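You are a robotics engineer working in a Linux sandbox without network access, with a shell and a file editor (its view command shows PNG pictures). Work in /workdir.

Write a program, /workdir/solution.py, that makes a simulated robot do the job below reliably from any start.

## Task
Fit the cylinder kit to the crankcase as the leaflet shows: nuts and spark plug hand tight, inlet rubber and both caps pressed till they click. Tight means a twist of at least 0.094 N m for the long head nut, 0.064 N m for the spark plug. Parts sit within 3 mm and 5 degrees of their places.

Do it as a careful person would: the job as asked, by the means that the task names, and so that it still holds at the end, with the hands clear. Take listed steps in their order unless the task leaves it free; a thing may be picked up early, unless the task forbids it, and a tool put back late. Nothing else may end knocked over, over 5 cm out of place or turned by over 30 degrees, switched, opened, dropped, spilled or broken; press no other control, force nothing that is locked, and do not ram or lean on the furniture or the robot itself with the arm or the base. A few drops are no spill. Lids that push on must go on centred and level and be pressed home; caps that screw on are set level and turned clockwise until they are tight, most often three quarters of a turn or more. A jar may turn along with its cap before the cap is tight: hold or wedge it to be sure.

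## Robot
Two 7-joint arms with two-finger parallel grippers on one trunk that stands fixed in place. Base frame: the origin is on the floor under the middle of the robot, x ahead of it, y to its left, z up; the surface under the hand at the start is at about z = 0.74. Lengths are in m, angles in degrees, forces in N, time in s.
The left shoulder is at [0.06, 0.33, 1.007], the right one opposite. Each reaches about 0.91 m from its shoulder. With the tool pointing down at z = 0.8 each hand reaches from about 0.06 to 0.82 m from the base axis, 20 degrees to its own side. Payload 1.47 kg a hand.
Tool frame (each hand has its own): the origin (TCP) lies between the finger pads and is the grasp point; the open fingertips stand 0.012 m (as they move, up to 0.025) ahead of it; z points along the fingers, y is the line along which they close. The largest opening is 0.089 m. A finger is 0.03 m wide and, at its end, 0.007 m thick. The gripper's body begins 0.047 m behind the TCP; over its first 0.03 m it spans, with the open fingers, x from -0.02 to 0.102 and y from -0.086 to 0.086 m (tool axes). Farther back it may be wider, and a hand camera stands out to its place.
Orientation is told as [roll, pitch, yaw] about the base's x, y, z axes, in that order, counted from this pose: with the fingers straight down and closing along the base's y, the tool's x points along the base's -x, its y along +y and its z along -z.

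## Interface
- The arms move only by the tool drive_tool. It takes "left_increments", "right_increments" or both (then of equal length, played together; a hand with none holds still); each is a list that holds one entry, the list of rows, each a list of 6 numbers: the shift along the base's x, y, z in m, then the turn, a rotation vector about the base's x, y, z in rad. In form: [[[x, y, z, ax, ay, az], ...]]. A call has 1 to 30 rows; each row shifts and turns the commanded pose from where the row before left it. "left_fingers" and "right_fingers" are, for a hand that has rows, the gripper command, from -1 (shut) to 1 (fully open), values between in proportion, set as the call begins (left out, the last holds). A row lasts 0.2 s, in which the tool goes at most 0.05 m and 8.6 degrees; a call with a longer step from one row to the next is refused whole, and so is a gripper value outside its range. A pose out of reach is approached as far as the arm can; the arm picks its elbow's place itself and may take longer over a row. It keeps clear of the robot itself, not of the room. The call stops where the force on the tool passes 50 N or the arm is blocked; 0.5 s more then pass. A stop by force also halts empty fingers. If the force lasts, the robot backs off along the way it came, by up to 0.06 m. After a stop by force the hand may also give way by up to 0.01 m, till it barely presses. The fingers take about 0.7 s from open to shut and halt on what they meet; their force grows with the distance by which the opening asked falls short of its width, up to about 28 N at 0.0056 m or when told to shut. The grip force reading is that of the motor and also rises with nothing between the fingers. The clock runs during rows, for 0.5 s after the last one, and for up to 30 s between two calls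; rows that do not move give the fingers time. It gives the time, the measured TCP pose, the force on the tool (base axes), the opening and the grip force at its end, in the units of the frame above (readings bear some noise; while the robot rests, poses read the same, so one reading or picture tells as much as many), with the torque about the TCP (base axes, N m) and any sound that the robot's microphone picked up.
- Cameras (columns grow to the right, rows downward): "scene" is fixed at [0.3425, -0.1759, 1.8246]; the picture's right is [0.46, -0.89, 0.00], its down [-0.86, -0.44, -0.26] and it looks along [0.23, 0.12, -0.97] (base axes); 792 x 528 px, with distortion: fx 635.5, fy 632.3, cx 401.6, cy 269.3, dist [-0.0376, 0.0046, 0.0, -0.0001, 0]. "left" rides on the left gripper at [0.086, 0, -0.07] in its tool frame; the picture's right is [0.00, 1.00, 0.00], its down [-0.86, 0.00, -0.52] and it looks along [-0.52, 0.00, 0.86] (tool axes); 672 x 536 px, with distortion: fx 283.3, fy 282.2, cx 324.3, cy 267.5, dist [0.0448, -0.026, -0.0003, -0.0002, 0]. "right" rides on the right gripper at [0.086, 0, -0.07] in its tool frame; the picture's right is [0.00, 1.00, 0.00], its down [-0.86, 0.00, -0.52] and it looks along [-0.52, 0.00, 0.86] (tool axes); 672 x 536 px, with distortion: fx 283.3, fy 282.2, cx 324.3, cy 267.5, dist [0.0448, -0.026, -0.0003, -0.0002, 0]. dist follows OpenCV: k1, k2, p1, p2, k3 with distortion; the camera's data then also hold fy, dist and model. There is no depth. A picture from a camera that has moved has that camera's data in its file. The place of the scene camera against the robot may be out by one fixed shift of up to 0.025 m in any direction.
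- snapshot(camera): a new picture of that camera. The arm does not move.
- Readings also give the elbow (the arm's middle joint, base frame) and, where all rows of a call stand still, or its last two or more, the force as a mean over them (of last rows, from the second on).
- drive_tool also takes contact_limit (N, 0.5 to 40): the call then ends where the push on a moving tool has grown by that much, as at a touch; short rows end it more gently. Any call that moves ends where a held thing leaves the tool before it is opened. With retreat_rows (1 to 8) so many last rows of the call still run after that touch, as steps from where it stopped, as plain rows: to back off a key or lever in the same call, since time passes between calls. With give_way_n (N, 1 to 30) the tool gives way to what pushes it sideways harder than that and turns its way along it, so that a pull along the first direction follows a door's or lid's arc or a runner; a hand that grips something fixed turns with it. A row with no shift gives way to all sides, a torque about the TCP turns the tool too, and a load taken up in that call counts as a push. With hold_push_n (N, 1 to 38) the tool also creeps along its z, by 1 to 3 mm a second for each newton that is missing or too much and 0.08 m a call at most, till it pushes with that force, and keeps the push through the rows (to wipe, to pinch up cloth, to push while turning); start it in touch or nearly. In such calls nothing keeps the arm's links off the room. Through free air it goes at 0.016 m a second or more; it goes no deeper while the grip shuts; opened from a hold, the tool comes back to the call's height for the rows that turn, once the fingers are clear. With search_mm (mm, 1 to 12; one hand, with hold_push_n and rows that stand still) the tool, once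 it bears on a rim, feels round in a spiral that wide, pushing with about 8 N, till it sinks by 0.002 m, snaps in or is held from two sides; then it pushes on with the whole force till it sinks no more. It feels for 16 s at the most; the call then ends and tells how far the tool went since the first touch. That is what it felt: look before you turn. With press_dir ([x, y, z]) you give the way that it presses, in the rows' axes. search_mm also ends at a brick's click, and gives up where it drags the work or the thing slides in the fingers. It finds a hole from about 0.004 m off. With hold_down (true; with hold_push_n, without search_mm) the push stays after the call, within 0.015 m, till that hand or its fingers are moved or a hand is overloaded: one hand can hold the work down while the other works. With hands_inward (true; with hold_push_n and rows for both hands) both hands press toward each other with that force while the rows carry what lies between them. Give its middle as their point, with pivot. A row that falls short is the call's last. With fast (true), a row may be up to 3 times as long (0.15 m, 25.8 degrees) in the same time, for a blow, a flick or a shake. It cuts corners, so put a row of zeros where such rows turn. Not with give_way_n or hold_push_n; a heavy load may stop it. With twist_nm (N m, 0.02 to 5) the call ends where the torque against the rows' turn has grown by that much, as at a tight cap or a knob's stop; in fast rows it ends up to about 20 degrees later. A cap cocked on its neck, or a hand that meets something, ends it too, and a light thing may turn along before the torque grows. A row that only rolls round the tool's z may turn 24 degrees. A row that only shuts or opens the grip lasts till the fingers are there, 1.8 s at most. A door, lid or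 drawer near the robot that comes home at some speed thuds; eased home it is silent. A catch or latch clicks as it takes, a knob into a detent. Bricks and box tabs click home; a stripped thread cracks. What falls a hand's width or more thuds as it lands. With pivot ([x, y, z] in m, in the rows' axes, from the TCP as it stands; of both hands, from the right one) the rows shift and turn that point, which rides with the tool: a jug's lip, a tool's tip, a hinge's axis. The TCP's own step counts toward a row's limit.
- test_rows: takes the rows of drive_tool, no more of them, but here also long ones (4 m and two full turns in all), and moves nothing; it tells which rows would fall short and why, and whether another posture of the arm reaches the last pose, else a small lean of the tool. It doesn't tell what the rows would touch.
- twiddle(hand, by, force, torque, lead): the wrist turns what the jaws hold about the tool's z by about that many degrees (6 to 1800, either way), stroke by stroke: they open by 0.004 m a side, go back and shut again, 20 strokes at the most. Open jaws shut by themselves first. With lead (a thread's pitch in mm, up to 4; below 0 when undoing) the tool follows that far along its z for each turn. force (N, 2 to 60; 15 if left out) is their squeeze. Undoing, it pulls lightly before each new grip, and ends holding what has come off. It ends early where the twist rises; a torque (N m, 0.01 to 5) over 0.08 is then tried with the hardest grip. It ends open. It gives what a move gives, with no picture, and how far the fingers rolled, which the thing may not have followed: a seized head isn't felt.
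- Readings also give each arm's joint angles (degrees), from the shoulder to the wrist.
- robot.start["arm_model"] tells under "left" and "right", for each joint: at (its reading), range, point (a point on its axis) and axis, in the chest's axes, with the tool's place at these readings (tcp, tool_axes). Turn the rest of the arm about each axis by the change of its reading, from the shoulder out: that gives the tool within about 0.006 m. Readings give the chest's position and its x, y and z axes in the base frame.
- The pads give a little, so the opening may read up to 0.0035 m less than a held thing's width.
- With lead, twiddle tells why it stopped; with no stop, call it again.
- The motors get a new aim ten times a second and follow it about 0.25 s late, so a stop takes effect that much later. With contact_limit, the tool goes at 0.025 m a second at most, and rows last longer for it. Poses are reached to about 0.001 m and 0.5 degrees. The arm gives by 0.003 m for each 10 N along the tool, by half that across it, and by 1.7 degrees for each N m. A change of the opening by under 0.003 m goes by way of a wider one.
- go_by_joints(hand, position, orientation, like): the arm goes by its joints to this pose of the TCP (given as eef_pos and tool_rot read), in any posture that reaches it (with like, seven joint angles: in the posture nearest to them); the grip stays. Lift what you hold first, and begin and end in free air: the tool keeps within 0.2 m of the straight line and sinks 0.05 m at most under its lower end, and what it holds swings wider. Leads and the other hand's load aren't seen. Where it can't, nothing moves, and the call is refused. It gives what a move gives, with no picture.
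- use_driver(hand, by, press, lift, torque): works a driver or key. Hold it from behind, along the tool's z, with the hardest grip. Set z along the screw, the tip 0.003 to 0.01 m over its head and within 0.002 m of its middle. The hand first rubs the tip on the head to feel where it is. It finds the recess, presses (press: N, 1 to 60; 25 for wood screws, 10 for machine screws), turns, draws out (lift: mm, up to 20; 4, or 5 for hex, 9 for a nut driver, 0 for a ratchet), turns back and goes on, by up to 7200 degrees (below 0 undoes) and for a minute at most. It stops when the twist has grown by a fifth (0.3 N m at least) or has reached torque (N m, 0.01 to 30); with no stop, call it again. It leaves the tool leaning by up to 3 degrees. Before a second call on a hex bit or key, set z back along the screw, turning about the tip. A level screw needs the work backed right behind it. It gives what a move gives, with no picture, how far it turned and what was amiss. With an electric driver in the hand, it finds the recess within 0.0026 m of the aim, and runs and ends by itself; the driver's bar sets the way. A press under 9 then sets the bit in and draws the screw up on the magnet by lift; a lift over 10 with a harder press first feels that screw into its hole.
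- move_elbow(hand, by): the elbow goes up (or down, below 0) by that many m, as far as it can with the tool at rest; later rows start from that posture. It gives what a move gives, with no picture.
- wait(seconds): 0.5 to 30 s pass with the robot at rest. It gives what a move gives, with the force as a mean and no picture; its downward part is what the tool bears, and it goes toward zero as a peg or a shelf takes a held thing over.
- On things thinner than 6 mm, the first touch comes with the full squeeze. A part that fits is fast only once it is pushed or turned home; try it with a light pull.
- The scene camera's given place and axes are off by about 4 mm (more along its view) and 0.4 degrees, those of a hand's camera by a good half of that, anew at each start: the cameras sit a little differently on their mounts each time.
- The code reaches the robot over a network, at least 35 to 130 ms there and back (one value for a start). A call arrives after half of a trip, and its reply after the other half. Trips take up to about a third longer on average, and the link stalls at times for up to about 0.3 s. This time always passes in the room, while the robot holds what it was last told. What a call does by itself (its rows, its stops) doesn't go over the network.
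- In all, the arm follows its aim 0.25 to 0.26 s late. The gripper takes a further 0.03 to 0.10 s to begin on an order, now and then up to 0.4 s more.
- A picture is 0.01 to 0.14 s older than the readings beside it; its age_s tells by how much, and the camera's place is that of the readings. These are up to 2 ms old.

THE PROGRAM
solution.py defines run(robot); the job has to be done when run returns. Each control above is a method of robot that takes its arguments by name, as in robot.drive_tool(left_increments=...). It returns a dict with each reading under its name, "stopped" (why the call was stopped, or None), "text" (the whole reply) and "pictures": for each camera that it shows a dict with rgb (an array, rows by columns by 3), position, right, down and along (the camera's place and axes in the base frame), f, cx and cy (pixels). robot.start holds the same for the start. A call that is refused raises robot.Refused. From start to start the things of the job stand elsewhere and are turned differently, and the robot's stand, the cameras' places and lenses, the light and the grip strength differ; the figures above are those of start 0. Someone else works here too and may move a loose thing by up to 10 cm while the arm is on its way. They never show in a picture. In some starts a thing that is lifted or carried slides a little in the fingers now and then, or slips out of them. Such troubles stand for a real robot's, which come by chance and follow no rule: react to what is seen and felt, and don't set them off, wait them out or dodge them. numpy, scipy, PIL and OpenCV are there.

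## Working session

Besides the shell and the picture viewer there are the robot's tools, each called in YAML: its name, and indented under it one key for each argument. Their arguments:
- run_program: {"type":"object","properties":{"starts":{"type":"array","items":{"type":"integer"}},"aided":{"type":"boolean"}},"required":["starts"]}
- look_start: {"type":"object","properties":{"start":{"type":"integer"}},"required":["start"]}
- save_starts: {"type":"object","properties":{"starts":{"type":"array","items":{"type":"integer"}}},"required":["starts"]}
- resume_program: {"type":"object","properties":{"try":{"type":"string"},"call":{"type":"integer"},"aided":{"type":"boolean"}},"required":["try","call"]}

Start 0 reads:
clock: 0.0
left_eef_pos: [0.4142, 0.2065, 1.0288]
left_tool_rot: [0.0, 0.0, 0.0]
left_wrist_force: [0.3, 0.2, -0.7]
left_ft_torque: [-0.02, -0.04, 0.01]
left_width: 0.0889
left_grasp_force: 0.0
left_joint angles: [38.1, -21.0, -16.1, 126.8, -6.0, 73.5, -155.3]
left_elbow: [0.0217, 0.3761, 1.3005]
right_eef_pos: [0.3607, -0.1524, 1.1134]
right_tool_rot: [0.0, 0.0, 0.0]
right_wrist_force: [0.4, 0.0, 0.0]
right_ft_torque: [0.04, 0.0, 0.02]
right_width: 0.0887
right_grasp_force: 0.0
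right_joint angles: [61.6, -26.9, -22.9, 116.1, -10.2, 88.9, -138.8]
right_elbow: [0.0357, -0.4184, 1.2901]
chest position: [0.0001, -0.0003, 1.0071]
chest axes: [[1.0, 0.0, 0.0], [0.0, 1.0, 0.0], [0.0, 0.0, 1.0]]
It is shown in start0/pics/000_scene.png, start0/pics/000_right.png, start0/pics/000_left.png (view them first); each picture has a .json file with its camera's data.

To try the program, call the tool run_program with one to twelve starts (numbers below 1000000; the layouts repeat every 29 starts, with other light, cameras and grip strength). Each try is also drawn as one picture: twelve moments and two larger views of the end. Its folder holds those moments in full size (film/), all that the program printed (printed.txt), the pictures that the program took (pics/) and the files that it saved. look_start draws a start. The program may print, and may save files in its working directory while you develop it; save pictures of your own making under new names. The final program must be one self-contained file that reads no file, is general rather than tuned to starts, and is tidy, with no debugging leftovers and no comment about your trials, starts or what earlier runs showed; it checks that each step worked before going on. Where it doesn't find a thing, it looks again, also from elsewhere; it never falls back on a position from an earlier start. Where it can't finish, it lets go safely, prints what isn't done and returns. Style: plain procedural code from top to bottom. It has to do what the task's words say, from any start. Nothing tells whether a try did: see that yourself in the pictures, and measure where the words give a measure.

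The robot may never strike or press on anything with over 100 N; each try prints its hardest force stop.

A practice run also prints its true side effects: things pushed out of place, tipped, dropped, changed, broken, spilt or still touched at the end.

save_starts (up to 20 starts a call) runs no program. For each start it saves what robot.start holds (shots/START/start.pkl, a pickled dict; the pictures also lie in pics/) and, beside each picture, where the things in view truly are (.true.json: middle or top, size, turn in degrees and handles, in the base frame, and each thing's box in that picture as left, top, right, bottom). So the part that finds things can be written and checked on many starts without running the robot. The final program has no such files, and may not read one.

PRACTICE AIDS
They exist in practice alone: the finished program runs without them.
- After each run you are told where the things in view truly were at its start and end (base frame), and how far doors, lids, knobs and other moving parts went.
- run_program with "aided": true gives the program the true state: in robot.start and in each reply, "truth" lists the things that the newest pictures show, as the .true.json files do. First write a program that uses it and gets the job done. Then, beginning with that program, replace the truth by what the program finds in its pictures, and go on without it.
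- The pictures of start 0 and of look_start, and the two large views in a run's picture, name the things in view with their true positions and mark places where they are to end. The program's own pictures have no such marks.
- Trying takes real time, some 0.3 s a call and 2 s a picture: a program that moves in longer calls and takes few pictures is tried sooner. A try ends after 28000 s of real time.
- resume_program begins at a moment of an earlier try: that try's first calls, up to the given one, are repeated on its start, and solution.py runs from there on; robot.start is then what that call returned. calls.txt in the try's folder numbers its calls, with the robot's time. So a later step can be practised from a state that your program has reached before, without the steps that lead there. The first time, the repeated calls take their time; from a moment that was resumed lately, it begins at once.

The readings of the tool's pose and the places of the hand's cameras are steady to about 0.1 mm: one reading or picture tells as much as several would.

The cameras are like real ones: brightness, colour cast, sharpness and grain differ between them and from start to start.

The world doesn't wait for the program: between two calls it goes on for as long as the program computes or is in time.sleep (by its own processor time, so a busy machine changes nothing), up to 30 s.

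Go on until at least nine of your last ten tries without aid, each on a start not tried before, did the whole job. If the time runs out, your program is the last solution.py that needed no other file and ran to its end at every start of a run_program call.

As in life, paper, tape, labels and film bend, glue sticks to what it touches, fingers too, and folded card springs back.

```bash
cd /workdir; ls -laR . | head -50; cat start0/pics/*.json; nproc; free -g; python3 -c "import cv2, numpy, scipy; print(cv2.__version__, numpy.__version__, scipy.__version__)"
```

```text
.:
total 16
drwxr-xr-x  4 agent agent 4096 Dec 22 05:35 .
drwxr-xr-x 22 root  root  4096 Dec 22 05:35 ..
drwxr-xr-x  2 agent agent 4096 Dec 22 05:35 pics
drwxr-xr-x  3 agent agent 4096 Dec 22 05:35 start0

./pics:
total 8
drwxr-xr-x 2 agent agent 4096 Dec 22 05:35 .
drwxr-xr-x 4 agent agent 4096 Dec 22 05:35 ..

./start0:
total 12
drwxr-xr-x 3 agent agent 4096 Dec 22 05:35 .
drwxr-xr-x 4 agent agent 4096 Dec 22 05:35 ..
drwxr-xr-x 2 agent agent 4096 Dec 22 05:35 pics

./start0/pics:
total 1500
drwxr-xr-x 2 agent agent   4096 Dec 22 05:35 .
drwxr-xr-x 3 agent agent   4096 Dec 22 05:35 ..
-rw-r--r-- 1 agent agent    272 Jan  1  1970 000_left.json
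-rw-r--r-- 1 agent agent 455710 Jan  1  1970 000_left.png
-rw-r--r-- 1 agent agent    272 Jan  1  1970 000_right.json
-rw-r--r-- 1 agent agent 467337 Jan  1  1970 000_right.png
-rw-r--r-- 1 agent agent    274 Jan  1  1970 000_scene.json
-rw-r--r-- 1 agent agent 582624 Jan  1  1970 000_scene.png
{"position": [0.3282, 0.2062, 1.0988], "right": [0.0007, 1.0, 0.0004], "down": [0.8559, -0.0007, 0.5171], "along": [0.5171, -0.0, -0.8559], "f": 283.3, "cx": 324.3, "cy": 267.5, "fy": 282.2, "dist": [0.0448, -0.026, -0.0003, -0.0002, 0], "model": "radial", "age_s": 0.051}{"position": [0.276, -0.1532, 1.1839], "right": [0.0006, 1.0, 0.0], "down": [0.8556, -0.0006, 0.5177], "along": [0.5177, -0.0003, -0.8556], "f": 283.3, "cx": 324.3, "cy": 267.5, "fy": 282.2, "dist": [0.0448, -0.026, -0.0003, -0.0002, 0], "model": "radial", "age_s": 0.045}{"position": [0.3425, -0.1759, 1.8246], "right": [0.4577, -0.8891, 0.0], "down": [-0.8587, -0.442, -0.2592], "along": [0.2305, 0.1186, -0.9658], "f": 635.5, "cx": 401.6, "cy": 269.3, "fy": 632.3, "dist": [-0.0376, 0.0046, 0.0, -0.0001, 0], "model": "radial", "age_s": 0.052}2
               total        used        free      shared  buff/cache   available
Mem:               3           0           3           0           0           3
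Swap:              0           0           0
4.12.0 2.3.5 1.16.1
```

View /workdir/start0/pics/000_scene.png

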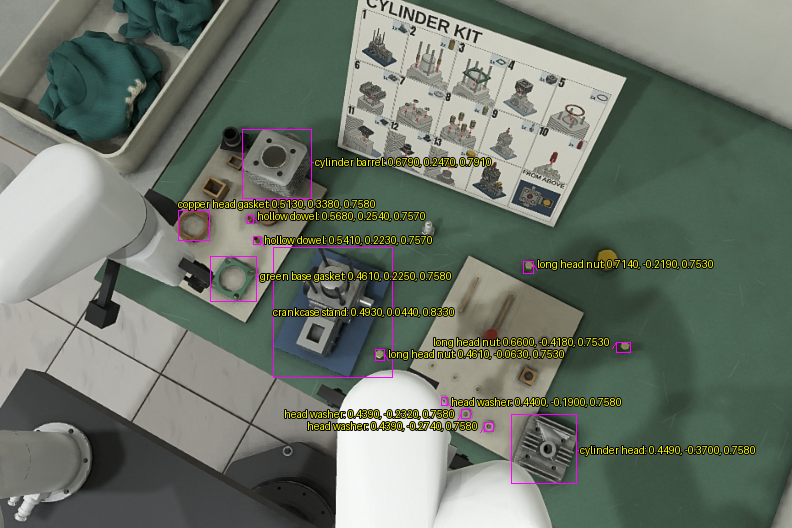

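View /workdir/start0/pics/000_right.png

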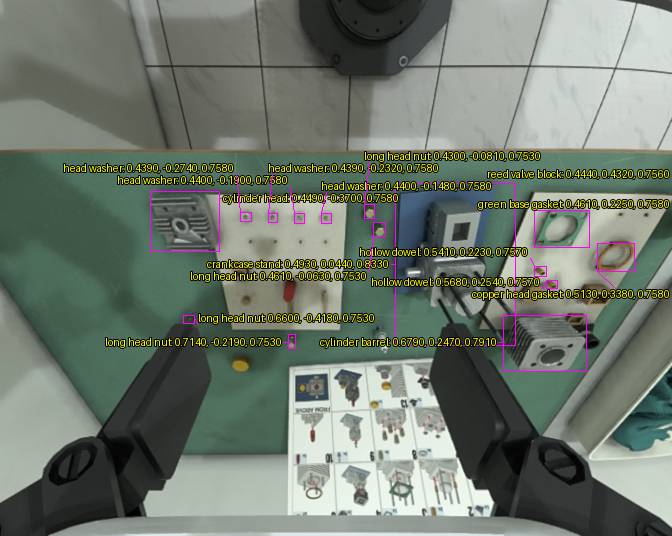

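View /workdir/start0/pics/000_left.png

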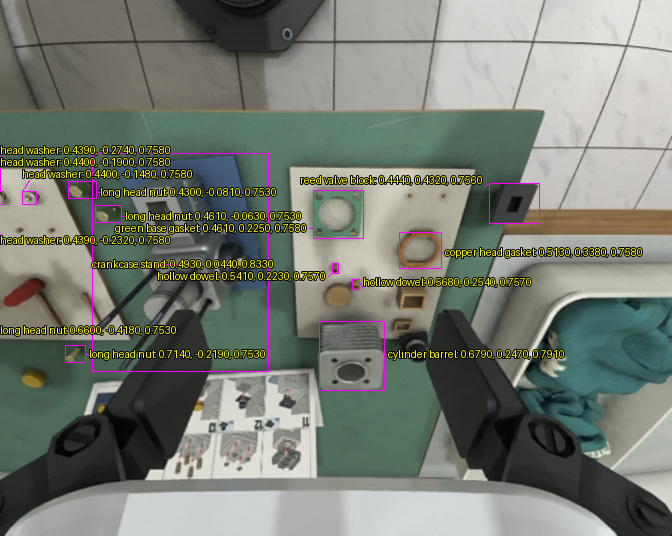

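save_starts:
  starts: [0,1,2,3,4,5,6,7,8,9,10,11,12,13,14,15,16,17,18,19]

```text
shots/0: start.pkl, pics/000_scene.true.json, pics/000_right.true.json, pics/000_left.true.json
shots/1: start.pkl, pics/000_scene.true.json, pics/000_right.true.json, pics/000_left.true.json
shots/2: start.pkl, pics/000_scene.true.json, pics/000_right.true.json, pics/000_left.true.json
shots/3: start.pkl, pics/000_scene.true.json, pics/000_right.true.json, pics/000_left.true.json
shots/4: start.pkl, pics/000_scene.true.json, pics/000_right.true.json, pics/000_left.true.json
shots/5: start.pkl, pics/000_scene.true.json, pics/000_right.true.json, pics/000_left.true.json
shots/6: start.pkl, pics/000_scene.true.json, pics/000_right.true.json, pics/000_left.true.json
shots/7: start.pkl, pics/000_scene.true.json, pics/000_right.true.json, pics/000_left.true.json
shots/8: start.pkl, pics/000_scene.true.json, pics/000_right.true.json, pics/000_left.true.json
shots/9: start.pkl, pics/000_scene.true.json, pics/000_right.true.json, pics/000_left.true.json
shots/10: start.pkl, pics/000_scene.true.json, pics/000_right.true.json, pics/000_left.true.json
shots/11: start.pkl, pics/000_scene.true.json, pics/000_right.true.json, pics/000_left.true.json
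shots/12: start.pkl, pics/000_scene.true.json, pics/000_right.true.json, pics/000_left.true.json
shots/13: start.pkl, pics/000_scene.true.json, pics/000_right.true.json, pics/000_left.true.json
shots/14: start.pkl, pics/000_scene.true.json, pics/000_right.true.json, pics/000_left.true.json
shots/15: start.pkl, pics/000_scene.true.json, pics/000_right.true.json, pics/000_left.true.json
shots/16: start.pkl, pics/000_scene.true.json, pics/000_right.true.json, pics/000_left.true.json
shots/17: start.pkl, pics/000_scene.true.json, pics/000_right.true.json, pics/000_left.true.json
shots/18: start.pkl, pics/000_scene.true.json, pics/000_right.true.json, pics/000_left.true.json
shots/19: start.pkl, pics/000_scene.true.json, pics/000_right.true.json, pics/000_left.true.json
```

save_starts:
  starts: [20,21,22,23,24,25,26,27,28]

```text
shots/20: start.pkl, pics/000_scene.true.json, pics/000_right.true.json, pics/000_left.true.json
shots/21: start.pkl, pics/000_scene.true.json, pics/000_right.true.json, pics/000_left.true.json
shots/22: start.pkl, pics/000_scene.true.json, pics/000_right.true.json, pics/000_left.true.json
shots/23: start.pkl, pics/000_scene.true.json, pics/000_right.true.json, pics/000_left.true.json
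shots/24: start.pkl, pics/000_scene.true.json, pics/000_right.true.json, pics/000_left.true.json
shots/25: start.pkl, pics/000_scene.true.json, pics/000_right.true.json, pics/000_left.true.json
shots/26: start.pkl, pics/000_scene.true.json, pics/000_right.true.json, pics/000_left.true.json
shots/27: start.pkl, pics/000_scene.true.json, pics/000_right.true.json, pics/000_left.true.json
shots/28: start.pkl, pics/000_scene.true.json, pics/000_right.true.json, pics/000_left.true.json
```

```bash
cd /workdir; ls -R shots/0; cat shots/0/pics/*.true.json; python3 -c "
import pickle
d=pickle.load(open('shots/0/start.pkl','rb'))
for k,v in d.items():
    if k!='pictures': print(k, repr(v))
for k,v in d['pictures'].items():
    print(k,{a:(b if a!='rgb' else b.shape) for a,b in v.items()})
"
```

```text
shots/0:
pics
start.pkl

shots/0/pics:
000_left.json
000_left.png
000_left.true.json
000_right.json
000_right.png
000_right.true.json
000_scene.json
000_scene.png
000_scene.true.json
{"time_s": 0.0, "things": [{"name": "crankcase stand", "centre": [0.493, 0.044, 0.833], "size": [0.19, 0.14, 0.186], "yaw": -175.0, "tilt": 0, "foot_top_z": [0.74, 0.926], "box": [92, 153, 268, 371]}, {"name": "hollow dowel", "centre": [0.568, 0.254, 0.757], "size": [0.009, 0.009, 0.016], "yaw": -180.0, "tilt": 0, "foot_top_z": [0.749, 0.765], "box": [352, 279, 359, 289]}, {"name": "hollow dowel", "centre": [0.541, 0.223, 0.757], "size": [0.009, 0.009, 0.016], "yaw": 34.0, "tilt": 0, "foot_top_z": [0.749, 0.765], "box": [332, 263, 338, 273]}, {"name": "green base gasket", "centre": [0.461, 0.225, 0.758], "size": [0.061, 0.061, 0.002], "yaw": -91.0, "tilt": 0, "foot_top_z": [0.757, 0.759], "box": [313, 190, 363, 238]}, {"name": "cylinder barrel", "centre": [0.679, 0.247, 0.791], "size": [0.09, 0.103,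 0.084], "yaw": 92.0, "tilt": 0, "foot_top_z": [0.749, 0.833], "box": [319, 321, 384, 390]}, {"name": "copper head gasket", "centre": [0.513, 0.338, 0.758], "size": [0.055, 0.055, 0.002], "yaw": -91.0, "tilt": 0, "foot_top_z": [0.757, 0.759], "box": [399, 232, 441, 268]}, {"name": "cylinder head", "centre": [0.449, -0.37, 0.758], "size": [0.088, 0.082, 0.026], "yaw": -176.0, "tilt": 7, "foot_top_z": [0.74, 0.776]}, {"name": "head washer", "centre": [0.44, -0.148, 0.758], "size": [0.015, 0.015, 0.002], "yaw": -91.0, "tilt": 0, "foot_top_z": [0.757, 0.759], "box": [22, 191, 36, 204]}, {"name": "head washer", "centre": [0.44, -0.19, 0.758], "size": [0.015, 0.015, 0.002], "yaw": -91.0, "tilt": 0, "foot_top_z": [0.757, 0.759], "box": [-11, 191, 3, 204]}, {"name": "head washer", "centre": [0.439, -0.232, 0.758], "size": [0.015, 0.015, 0.002], "yaw": -91.0, "tilt": 0, "foot_top_z": [0.757, 0.759], "box": [-43, 192, -28, 205]}, {"name": "head washer", "centre": [0.439, -0.274, 0.758], "size": [0.015, 0.015, 0.002], "yaw": -91.0, "tilt": 0, "foot_top_z": [0.757, 0.759], "box": [-65, 193, -57, 205]}, {"name": "reed valve block", "centre": [0.444, 0.432, 0.756], "size": [0.046, 0.038, 0.032], "yaw": 179.0, "tilt": 0, "foot_top_z": [0.74, 0.772], "box": [489, 183, 539, 223]}, {"name": "long head nut", "centre": [0.714, -0.219, 0.753], "size": [0.013, 0.015, 0.027], "yaw": -165.0, "tilt": 0, "foot_top_z": [0.74, 0.767], "box": [65, 345, 85, 362]}, {"name": "long head nut", "centre": [0.461, -0.063, 0.753], "size": [0.013, 0.015, 0.027], "yaw": 179.0, "tilt": 0, "foot_top_z": [0.74, 0.767], "box": [95, 205, 121, 222]}, {"name": "long head nut", "centre": [0.66, -0.418, 0.753], "size": [0.013, 0.015, 0.027], "yaw": 37.0, "tilt": 0, "foot_top_z": [0.74, 0.767], "box": [-65, 320, -42, 338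]}, {"name": "long head nut", "centre": [0.43, -0.081, 0.753], "size": [0.013, 0.015, 0.027], "yaw": -15.0, "tilt": 0, "foot_top_z": [0.74, 0.767], "box": [68, 181, 96, 198]}]}{"time_s": 0.0, "things": [{"name": "crankcase stand", "centre": [0.493, 0.044, 0.833], "size": [0.19, 0.14, 0.186], "yaw": -175.0, "tilt": 0, "foot_top_z": [0.74, 0.926], "box": [395, 183, 515, 345]}, {"name": "hollow dowel", "centre": [0.568, 0.254, 0.757], "size": [0.009, 0.009, 0.016], "yaw": -180.0, "tilt": 0, "foot_top_z": [0.749, 0.765], "box": [546, 280, 557, 288]}, {"name": "hollow dowel", "centre": [0.541, 0.223, 0.757], "size": [0.009, 0.009, 0.016], "yaw": 34.0, "tilt": 0, "foot_top_z": [0.749, 0.765], "box": [534, 266, 546, 276]}, {"name": "green base gasket", "centre": [0.461, 0.225, 0.758], "size": [0.061, 0.061, 0.002], "yaw": -91.0, "tilt": 0, "foot_top_z": [0.757, 0.759], "box": [534, 210, 589, 247]}, {"name": "cylinder barrel", "centre": [0.679, 0.247, 0.791], "size": [0.09, 0.103, 0.084], "yaw": 92.0, "tilt": 0, "foot_top_z": [0.749, 0.833], "box": [503, 315, 586, 371]}, {"name": "copper head gasket", "centre": [0.513, 0.338, 0.758], "size": [0.055, 0.055, 0.002], "yaw": -91.0, "tilt": 0, "foot_top_z": [0.757, 0.759], "box": [597, 243, 634, 271]}, {"name": "cylinder head", "centre": [0.449, -0.37, 0.758], "size": [0.088, 0.082, 0.026], "yaw": -176.0, "tilt": 7, "foot_top_z": [0.74, 0.776], "box": [150, 191, 219, 251]}, {"name": "head washer", "centre": [0.44, -0.148, 0.758], "size": [0.015, 0.015, 0.002], "yaw": -91.0, "tilt": 0, "foot_top_z": [0.757, 0.759], "box": [321, 213, 331, 223]}, {"name": "head washer", "centre": [0.44, -0.19, 0.758], "size": [0.015, 0.015, 0.002], "yaw": -91.0, "tilt": 0, "foot_top_z": [0.757, 0.759], "box": [294, 213, 304, 223]}, {"name": "head washer",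 "centre": [0.439, -0.232, 0.758], "size": [0.015, 0.015, 0.002], "yaw": -91.0, "tilt": 0, "foot_top_z": [0.757, 0.759], "box": [268, 213, 277, 222]}, {"name": "head washer", "centre": [0.439, -0.274, 0.758], "size": [0.015, 0.015, 0.002], "yaw": -91.0, "tilt": 0, "foot_top_z": [0.757, 0.759], "box": [240, 212, 251, 221]}, {"name": "reed valve block", "centre": [0.444, 0.432, 0.756], "size": [0.046, 0.038, 0.032], "yaw": 179.0, "tilt": 0, "foot_top_z": [0.74, 0.772], "box": [676, 207, 714, 237]}, {"name": "long head nut", "centre": [0.714, -0.219, 0.753], "size": [0.013, 0.015, 0.027], "yaw": -165.0, "tilt": 0, "foot_top_z": [0.74, 0.767], "box": [288, 334, 295, 348]}, {"name": "long head nut", "centre": [0.461, -0.063, 0.753], "size": [0.013, 0.015, 0.027], "yaw": 179.0, "tilt": 0, "foot_top_z": [0.74, 0.767], "box": [373, 222, 385, 236]}, {"name": "long head nut", "centre": [0.66, -0.418, 0.753], "size": [0.013, 0.015, 0.027], "yaw": 37.0, "tilt": 0, "foot_top_z": [0.74, 0.767], "box": [183, 315, 194, 323]}, {"name": "long head nut", "centre": [0.43, -0.081, 0.753], "size": [0.013, 0.015, 0.027], "yaw": -15.0, "tilt": 0, "foot_top_z": [0.74, 0.767], "box": [364, 204, 374, 218]}]}{"time_s": 0.0, "things": [{"name": "crankcase stand", "centre": [0.493, 0.044, 0.833], "size": [0.19, 0.14, 0.186], "yaw": -175.0, "tilt": 0, "foot_top_z": [0.74, 0.926], "box": [273, 247, 392, 377]}, {"name": "hollow dowel", "centre": [0.568, 0.254, 0.757], "size": [0.009, 0.009, 0.016], "yaw": -180.0, "tilt": 0, "foot_top_z": [0.749, 0.765], "box": [247, 215, 253, 223]}, {"name": "hollow dowel", "centre": [0.541, 0.223, 0.757], "size": [0.009, 0.009, 0.016], "yaw": 34.0, "tilt": 0, "foot_top_z": [0.749, 0.765], "box": [253, 236, 260, 244]}, {"name": "green base gasket", "centre": [0.461, 0.225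, 0.758], "size": [0.061, 0.061, 0.002], "yaw": -91.0, "tilt": 0, "foot_top_z": [0.757, 0.759], "box": [210, 256, 256, 301]}, {"name": "cylinder barrel", "centre": [0.679, 0.247, 0.791], "size": [0.09, 0.103, 0.084], "yaw": 92.0, "tilt": 0, "foot_top_z": [0.749, 0.833], "box": [242, 129, 311, 198]}, {"name": "copper head gasket", "centre": [0.513, 0.338, 0.758], "size": [0.055, 0.055, 0.002], "yaw": -91.0, "tilt": 0, "foot_top_z": [0.757, 0.759], "box": [178, 210, 209, 240]}, {"name": "cylinder head", "centre": [0.449, -0.37, 0.758], "size": [0.088, 0.082, 0.026], "yaw": -176.0, "tilt": 7, "foot_top_z": [0.74, 0.776], "box": [511, 414, 576, 483]}, {"name": "head washer", "centre": [0.44, -0.148, 0.758], "size": [0.015, 0.015, 0.002], "yaw": -91.0, "tilt": 0, "foot_top_z": [0.757, 0.759]}, {"name": "head washer", "centre": [0.44, -0.19, 0.758], "size": [0.015, 0.015, 0.002], "yaw": -91.0, "tilt": 0, "foot_top_z": [0.757, 0.759], "box": [441, 397, 447, 405]}, {"name": "head washer", "centre": [0.439, -0.232, 0.758], "size": [0.015, 0.015, 0.002], "yaw": -91.0, "tilt": 0, "foot_top_z": [0.757, 0.759], "box": [461, 409, 470, 418]}, {"name": "head washer", "centre": [0.439, -0.274, 0.758], "size": [0.015, 0.015, 0.002], "yaw": -91.0, "tilt": 0, "foot_top_z": [0.757, 0.759], "box": [484, 422, 493, 431]}, {"name": "reed valve block", "centre": [0.444, 0.432, 0.756], "size": [0.046, 0.038, 0.032], "yaw": 179.0, "tilt": 0, "foot_top_z": [0.74, 0.772]}, {"name": "long head nut", "centre": [0.714, -0.219, 0.753], "size": [0.013, 0.015, 0.027], "yaw": -165.0, "tilt": 0, "foot_top_z": [0.74, 0.767], "box": [523, 261, 533, 273]}, {"name": "long head nut", "centre": [0.461, -0.063, 0.753], "size": [0.013, 0.015, 0.027], "yaw": 179.0, "tilt": 0, "foot_top_z": [0.74, 0.767], "box": [375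, 349, 384, 360]}, {"name": "long head nut", "centre": [0.66, -0.418, 0.753], "size": [0.013, 0.015, 0.027], "yaw": 37.0, "tilt": 0, "foot_top_z": [0.74, 0.767], "box": [616, 342, 630, 352]}, {"name": "long head nut", "centre": [0.43, -0.081, 0.753], "size": [0.013, 0.015, 0.027], "yaw": -15.0, "tilt": 0, "foot_top_z": [0.74, 0.767]}]}stopped None
text 'clock: 0.0\nleft_eef_pos: [0.4142, 0.2065, 1.0288]\nleft_tool_rot: [0.0, 0.0, 0.0]\nleft_wrist_force: [0.3, 0.2, -0.7]\nleft_ft_torque: [-0.02, -0.04, 0.01]\nleft_width: 0.0889\nleft_grasp_force: 0.0\nleft_joint angles: [38.1, -21.0, -16.1, 126.8, -6.0, 73.5, -155.3]\nleft_elbow: [0.0217, 0.3761, 1.3005]\nright_eef_pos: [0.3607, -0.1524, 1.1134]\nright_tool_rot: [0.0, 0.0, 0.0]\nright_wrist_force: [0.4, 0.0, 0.0]\nright_ft_torque: [0.04, 0.0, 0.02]\nright_width: 0.0887\nright_grasp_force: 0.0\nright_joint angles: [61.6, -26.9, -22.9, 116.1, -10.2, 88.9, -138.8]\nright_elbow: [0.0357, -0.4184, 1.2901]\nchest position: [0.0001, -0.0003, 1.0071]\nchest axes: [[1.0, 0.0, 0.0], [0.0, 1.0, 0.0], [0.0, 0.0, 1.0]]'
clock 0.0
left_eef_pos [0.4142, 0.2065, 1.0288]
left_tool_rot [0.0, 0.0, 0.0]
left_wrist_force [0.3, 0.2, -0.7]
left_ft_torque [-0.02, -0.04, 0.01]
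left_width 0.0889
left_grasp_force 0.0
left_joint angles [38.1, -21.0, -16.1, 126.8, -6.0, 73.5, -155.3]
left_elbow [0.0217, 0.3761, 1.3005]
right_eef_pos [0.3607, -0.1524, 1.1134]
right_tool_rot [0.0, 0.0, 0.0]
right_wrist_force [0.4, 0.0, 0.0]
right_ft_torque [0.04, 0.0, 0.02]
right_width 0.0887
right_grasp_force 0.0
right_joint angles [61.6, -26.9, -22.9, 116.1, -10.2, 88.9, -138.8]
right_elbow [0.0357, -0.4184, 1.2901]
chest position [0.0001, -0.0003, 1.0071]
chest axes [[1.0, 0.0, 0.0], [0.0, 1.0, 0.0], [0.0, 0.0, 1.0]]
arm_model {'left': {'at': [38.09, -21.0, -16.13, 126.79, -5.96, 73.54, -155.33], 'range': [[-175.0, 175.0], [-116.0, 118.0], [-175.0, 175.0], [-3.0, 181.0], [-175.0, 175.0], [-95.0, 178.0], [-175.0, 175.0]], 'point': [[0.06, 0.33, 0.0], [0.06, 0.33, 0.0], [-0.0226, 0.3948, 0.2735], [0.0234, 0.3772, 0.2916], [0.3451, 0.2383, 0.2685], [0.3451, 0.2383, 0.2685], [0.4141, 0.2065, 0.1715]], 'axis': [[0.0, 0.0, -1.0], [0.6169, 0.787, 0.0], [0.2821, -0.2211, -0.9336], [0.3885, 0.916, -0.0996], [-0.8714, 0.4004, 0.2834], [0.4175, 0.9087, 0.0], [0.0, 0.0, 1.0]], 'slides': [False, False, False, False, False, False, False], 'tcp': [0.4141, 0.2065, 0.0217], 'tool_axes': [[-1.0, 0.0001, 0.0], [0.0001, 1.0, 0.0], [0.0, 0.0, -1.0]]}, 'right': {'at': [61.63, -26.89, -22.93, 116.09, -10.17, 88.94, -138.84], 'range': [[-175.0, 175.0], [-116.0, 118.0], [-175.0, 175.0], [-3.0, 181.0], [-175.0, 175.0], [-95.0, 178.0], [-175.0, 175.0]], 'point': [[0.06, -0.33, 0.0], [0.06, -0.33, 0.0], [-0.003, -0.4466, 0.2613], [0.0355, -0.4184, 0.2832], [0.3034, -0.2024, 0.3532], [0.3034, -0.2024, 0.3532], [0.3607, -0.1524, 0.2563]], 'axis': [[0.0, 0.0, 1.0], [-0.8799, 0.4751, 0.0], [-0.2149, -0.398, 0.8919], [-0.6454, 0.7433, 0.1762], [0.7528, 0.658, -0.0182], [-0.6581, 0.753, -0.0003],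 [0.0004, -0.0001, -1.0]], 'slides': [False, False, False, False, False, False, False], 'tcp': [0.3607, -0.1524, 0.1065], 'tool_axes': [[-1.0, 0.0001, -0.0004], [0.0001, 1.0, -0.0001], [0.0004, -0.0001, -1.0]]}}
scene {'position': array([ 0.3425, -0.1759,  1.8246]), 'right': array([ 0.4577, -0.8891,  0.    ]), 'down': array([-0.8587, -0.442 , -0.2592]), 'along': array([ 0.2305,  0.1186, -0.9658]), 'f': 635.5, 'cx': 401.6, 'cy': 269.3, 'fy': 632.3, 'dist': array([-0.0376,  0.0046,  0.    , -0.0001,  0.    ]), 'model': 'radial', 'age_s': 0.052, 'rgb': (528, 792, 3)}
right {'position': array([ 0.276 , -0.1532,  1.1839]), 'right': array([6.e-04, 1.e+00, 0.e+00]), 'down': array([ 8.556e-01, -6.000e-04,  5.177e-01]), 'along': array([ 5.177e-01, -3.000e-04, -8.556e-01]), 'f': 283.3, 'cx': 324.3, 'cy': 267.5, 'fy': 282.2, 'dist': array([ 0.0448, -0.026 , -0.0003, -0.0002,  0.    ]), 'model': 'radial', 'age_s': 0.045, 'rgb': (536, 672, 3)}
left {'position': array([0.3282, 0.2062, 1.0988]), 'right': array([7.e-04, 1.e+00, 4.e-04]), 'down': array([ 8.559e-01, -7.000e-04,  5.171e-01]), 'along': array([ 0.5171, -0.    , -0.8559]), 'f': 283.3, 'cx': 324.3, 'cy': 267.5, 'fy': 282.2, 'dist': array([ 0.0448, -0.026 , -0.0003, -0.0002,  0.    ]), 'model': 'radial', 'age_s': 0.051, 'rgb': (536, 672, 3)}
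```

```bash
cd /workdir; mkdir -p v; python3 -c "
import cv2, numpy as np
im=cv2.imread('shots/0/pics/000_scene.png')
cv2.imwrite('v/a.png', cv2.resize(im,None,fx=2,fy=2,interpolation=cv2.INTER_CUBIC))
ims=[cv2.imread(f'shots/{i}/pics/000_scene.png') for i in range(1,7)]
cv2.imwrite('v/b.png', np.vstack([np.hstack(ims[i*2:i*2+2]) for i in range(3)]))
"
```

```text
(no output)
```

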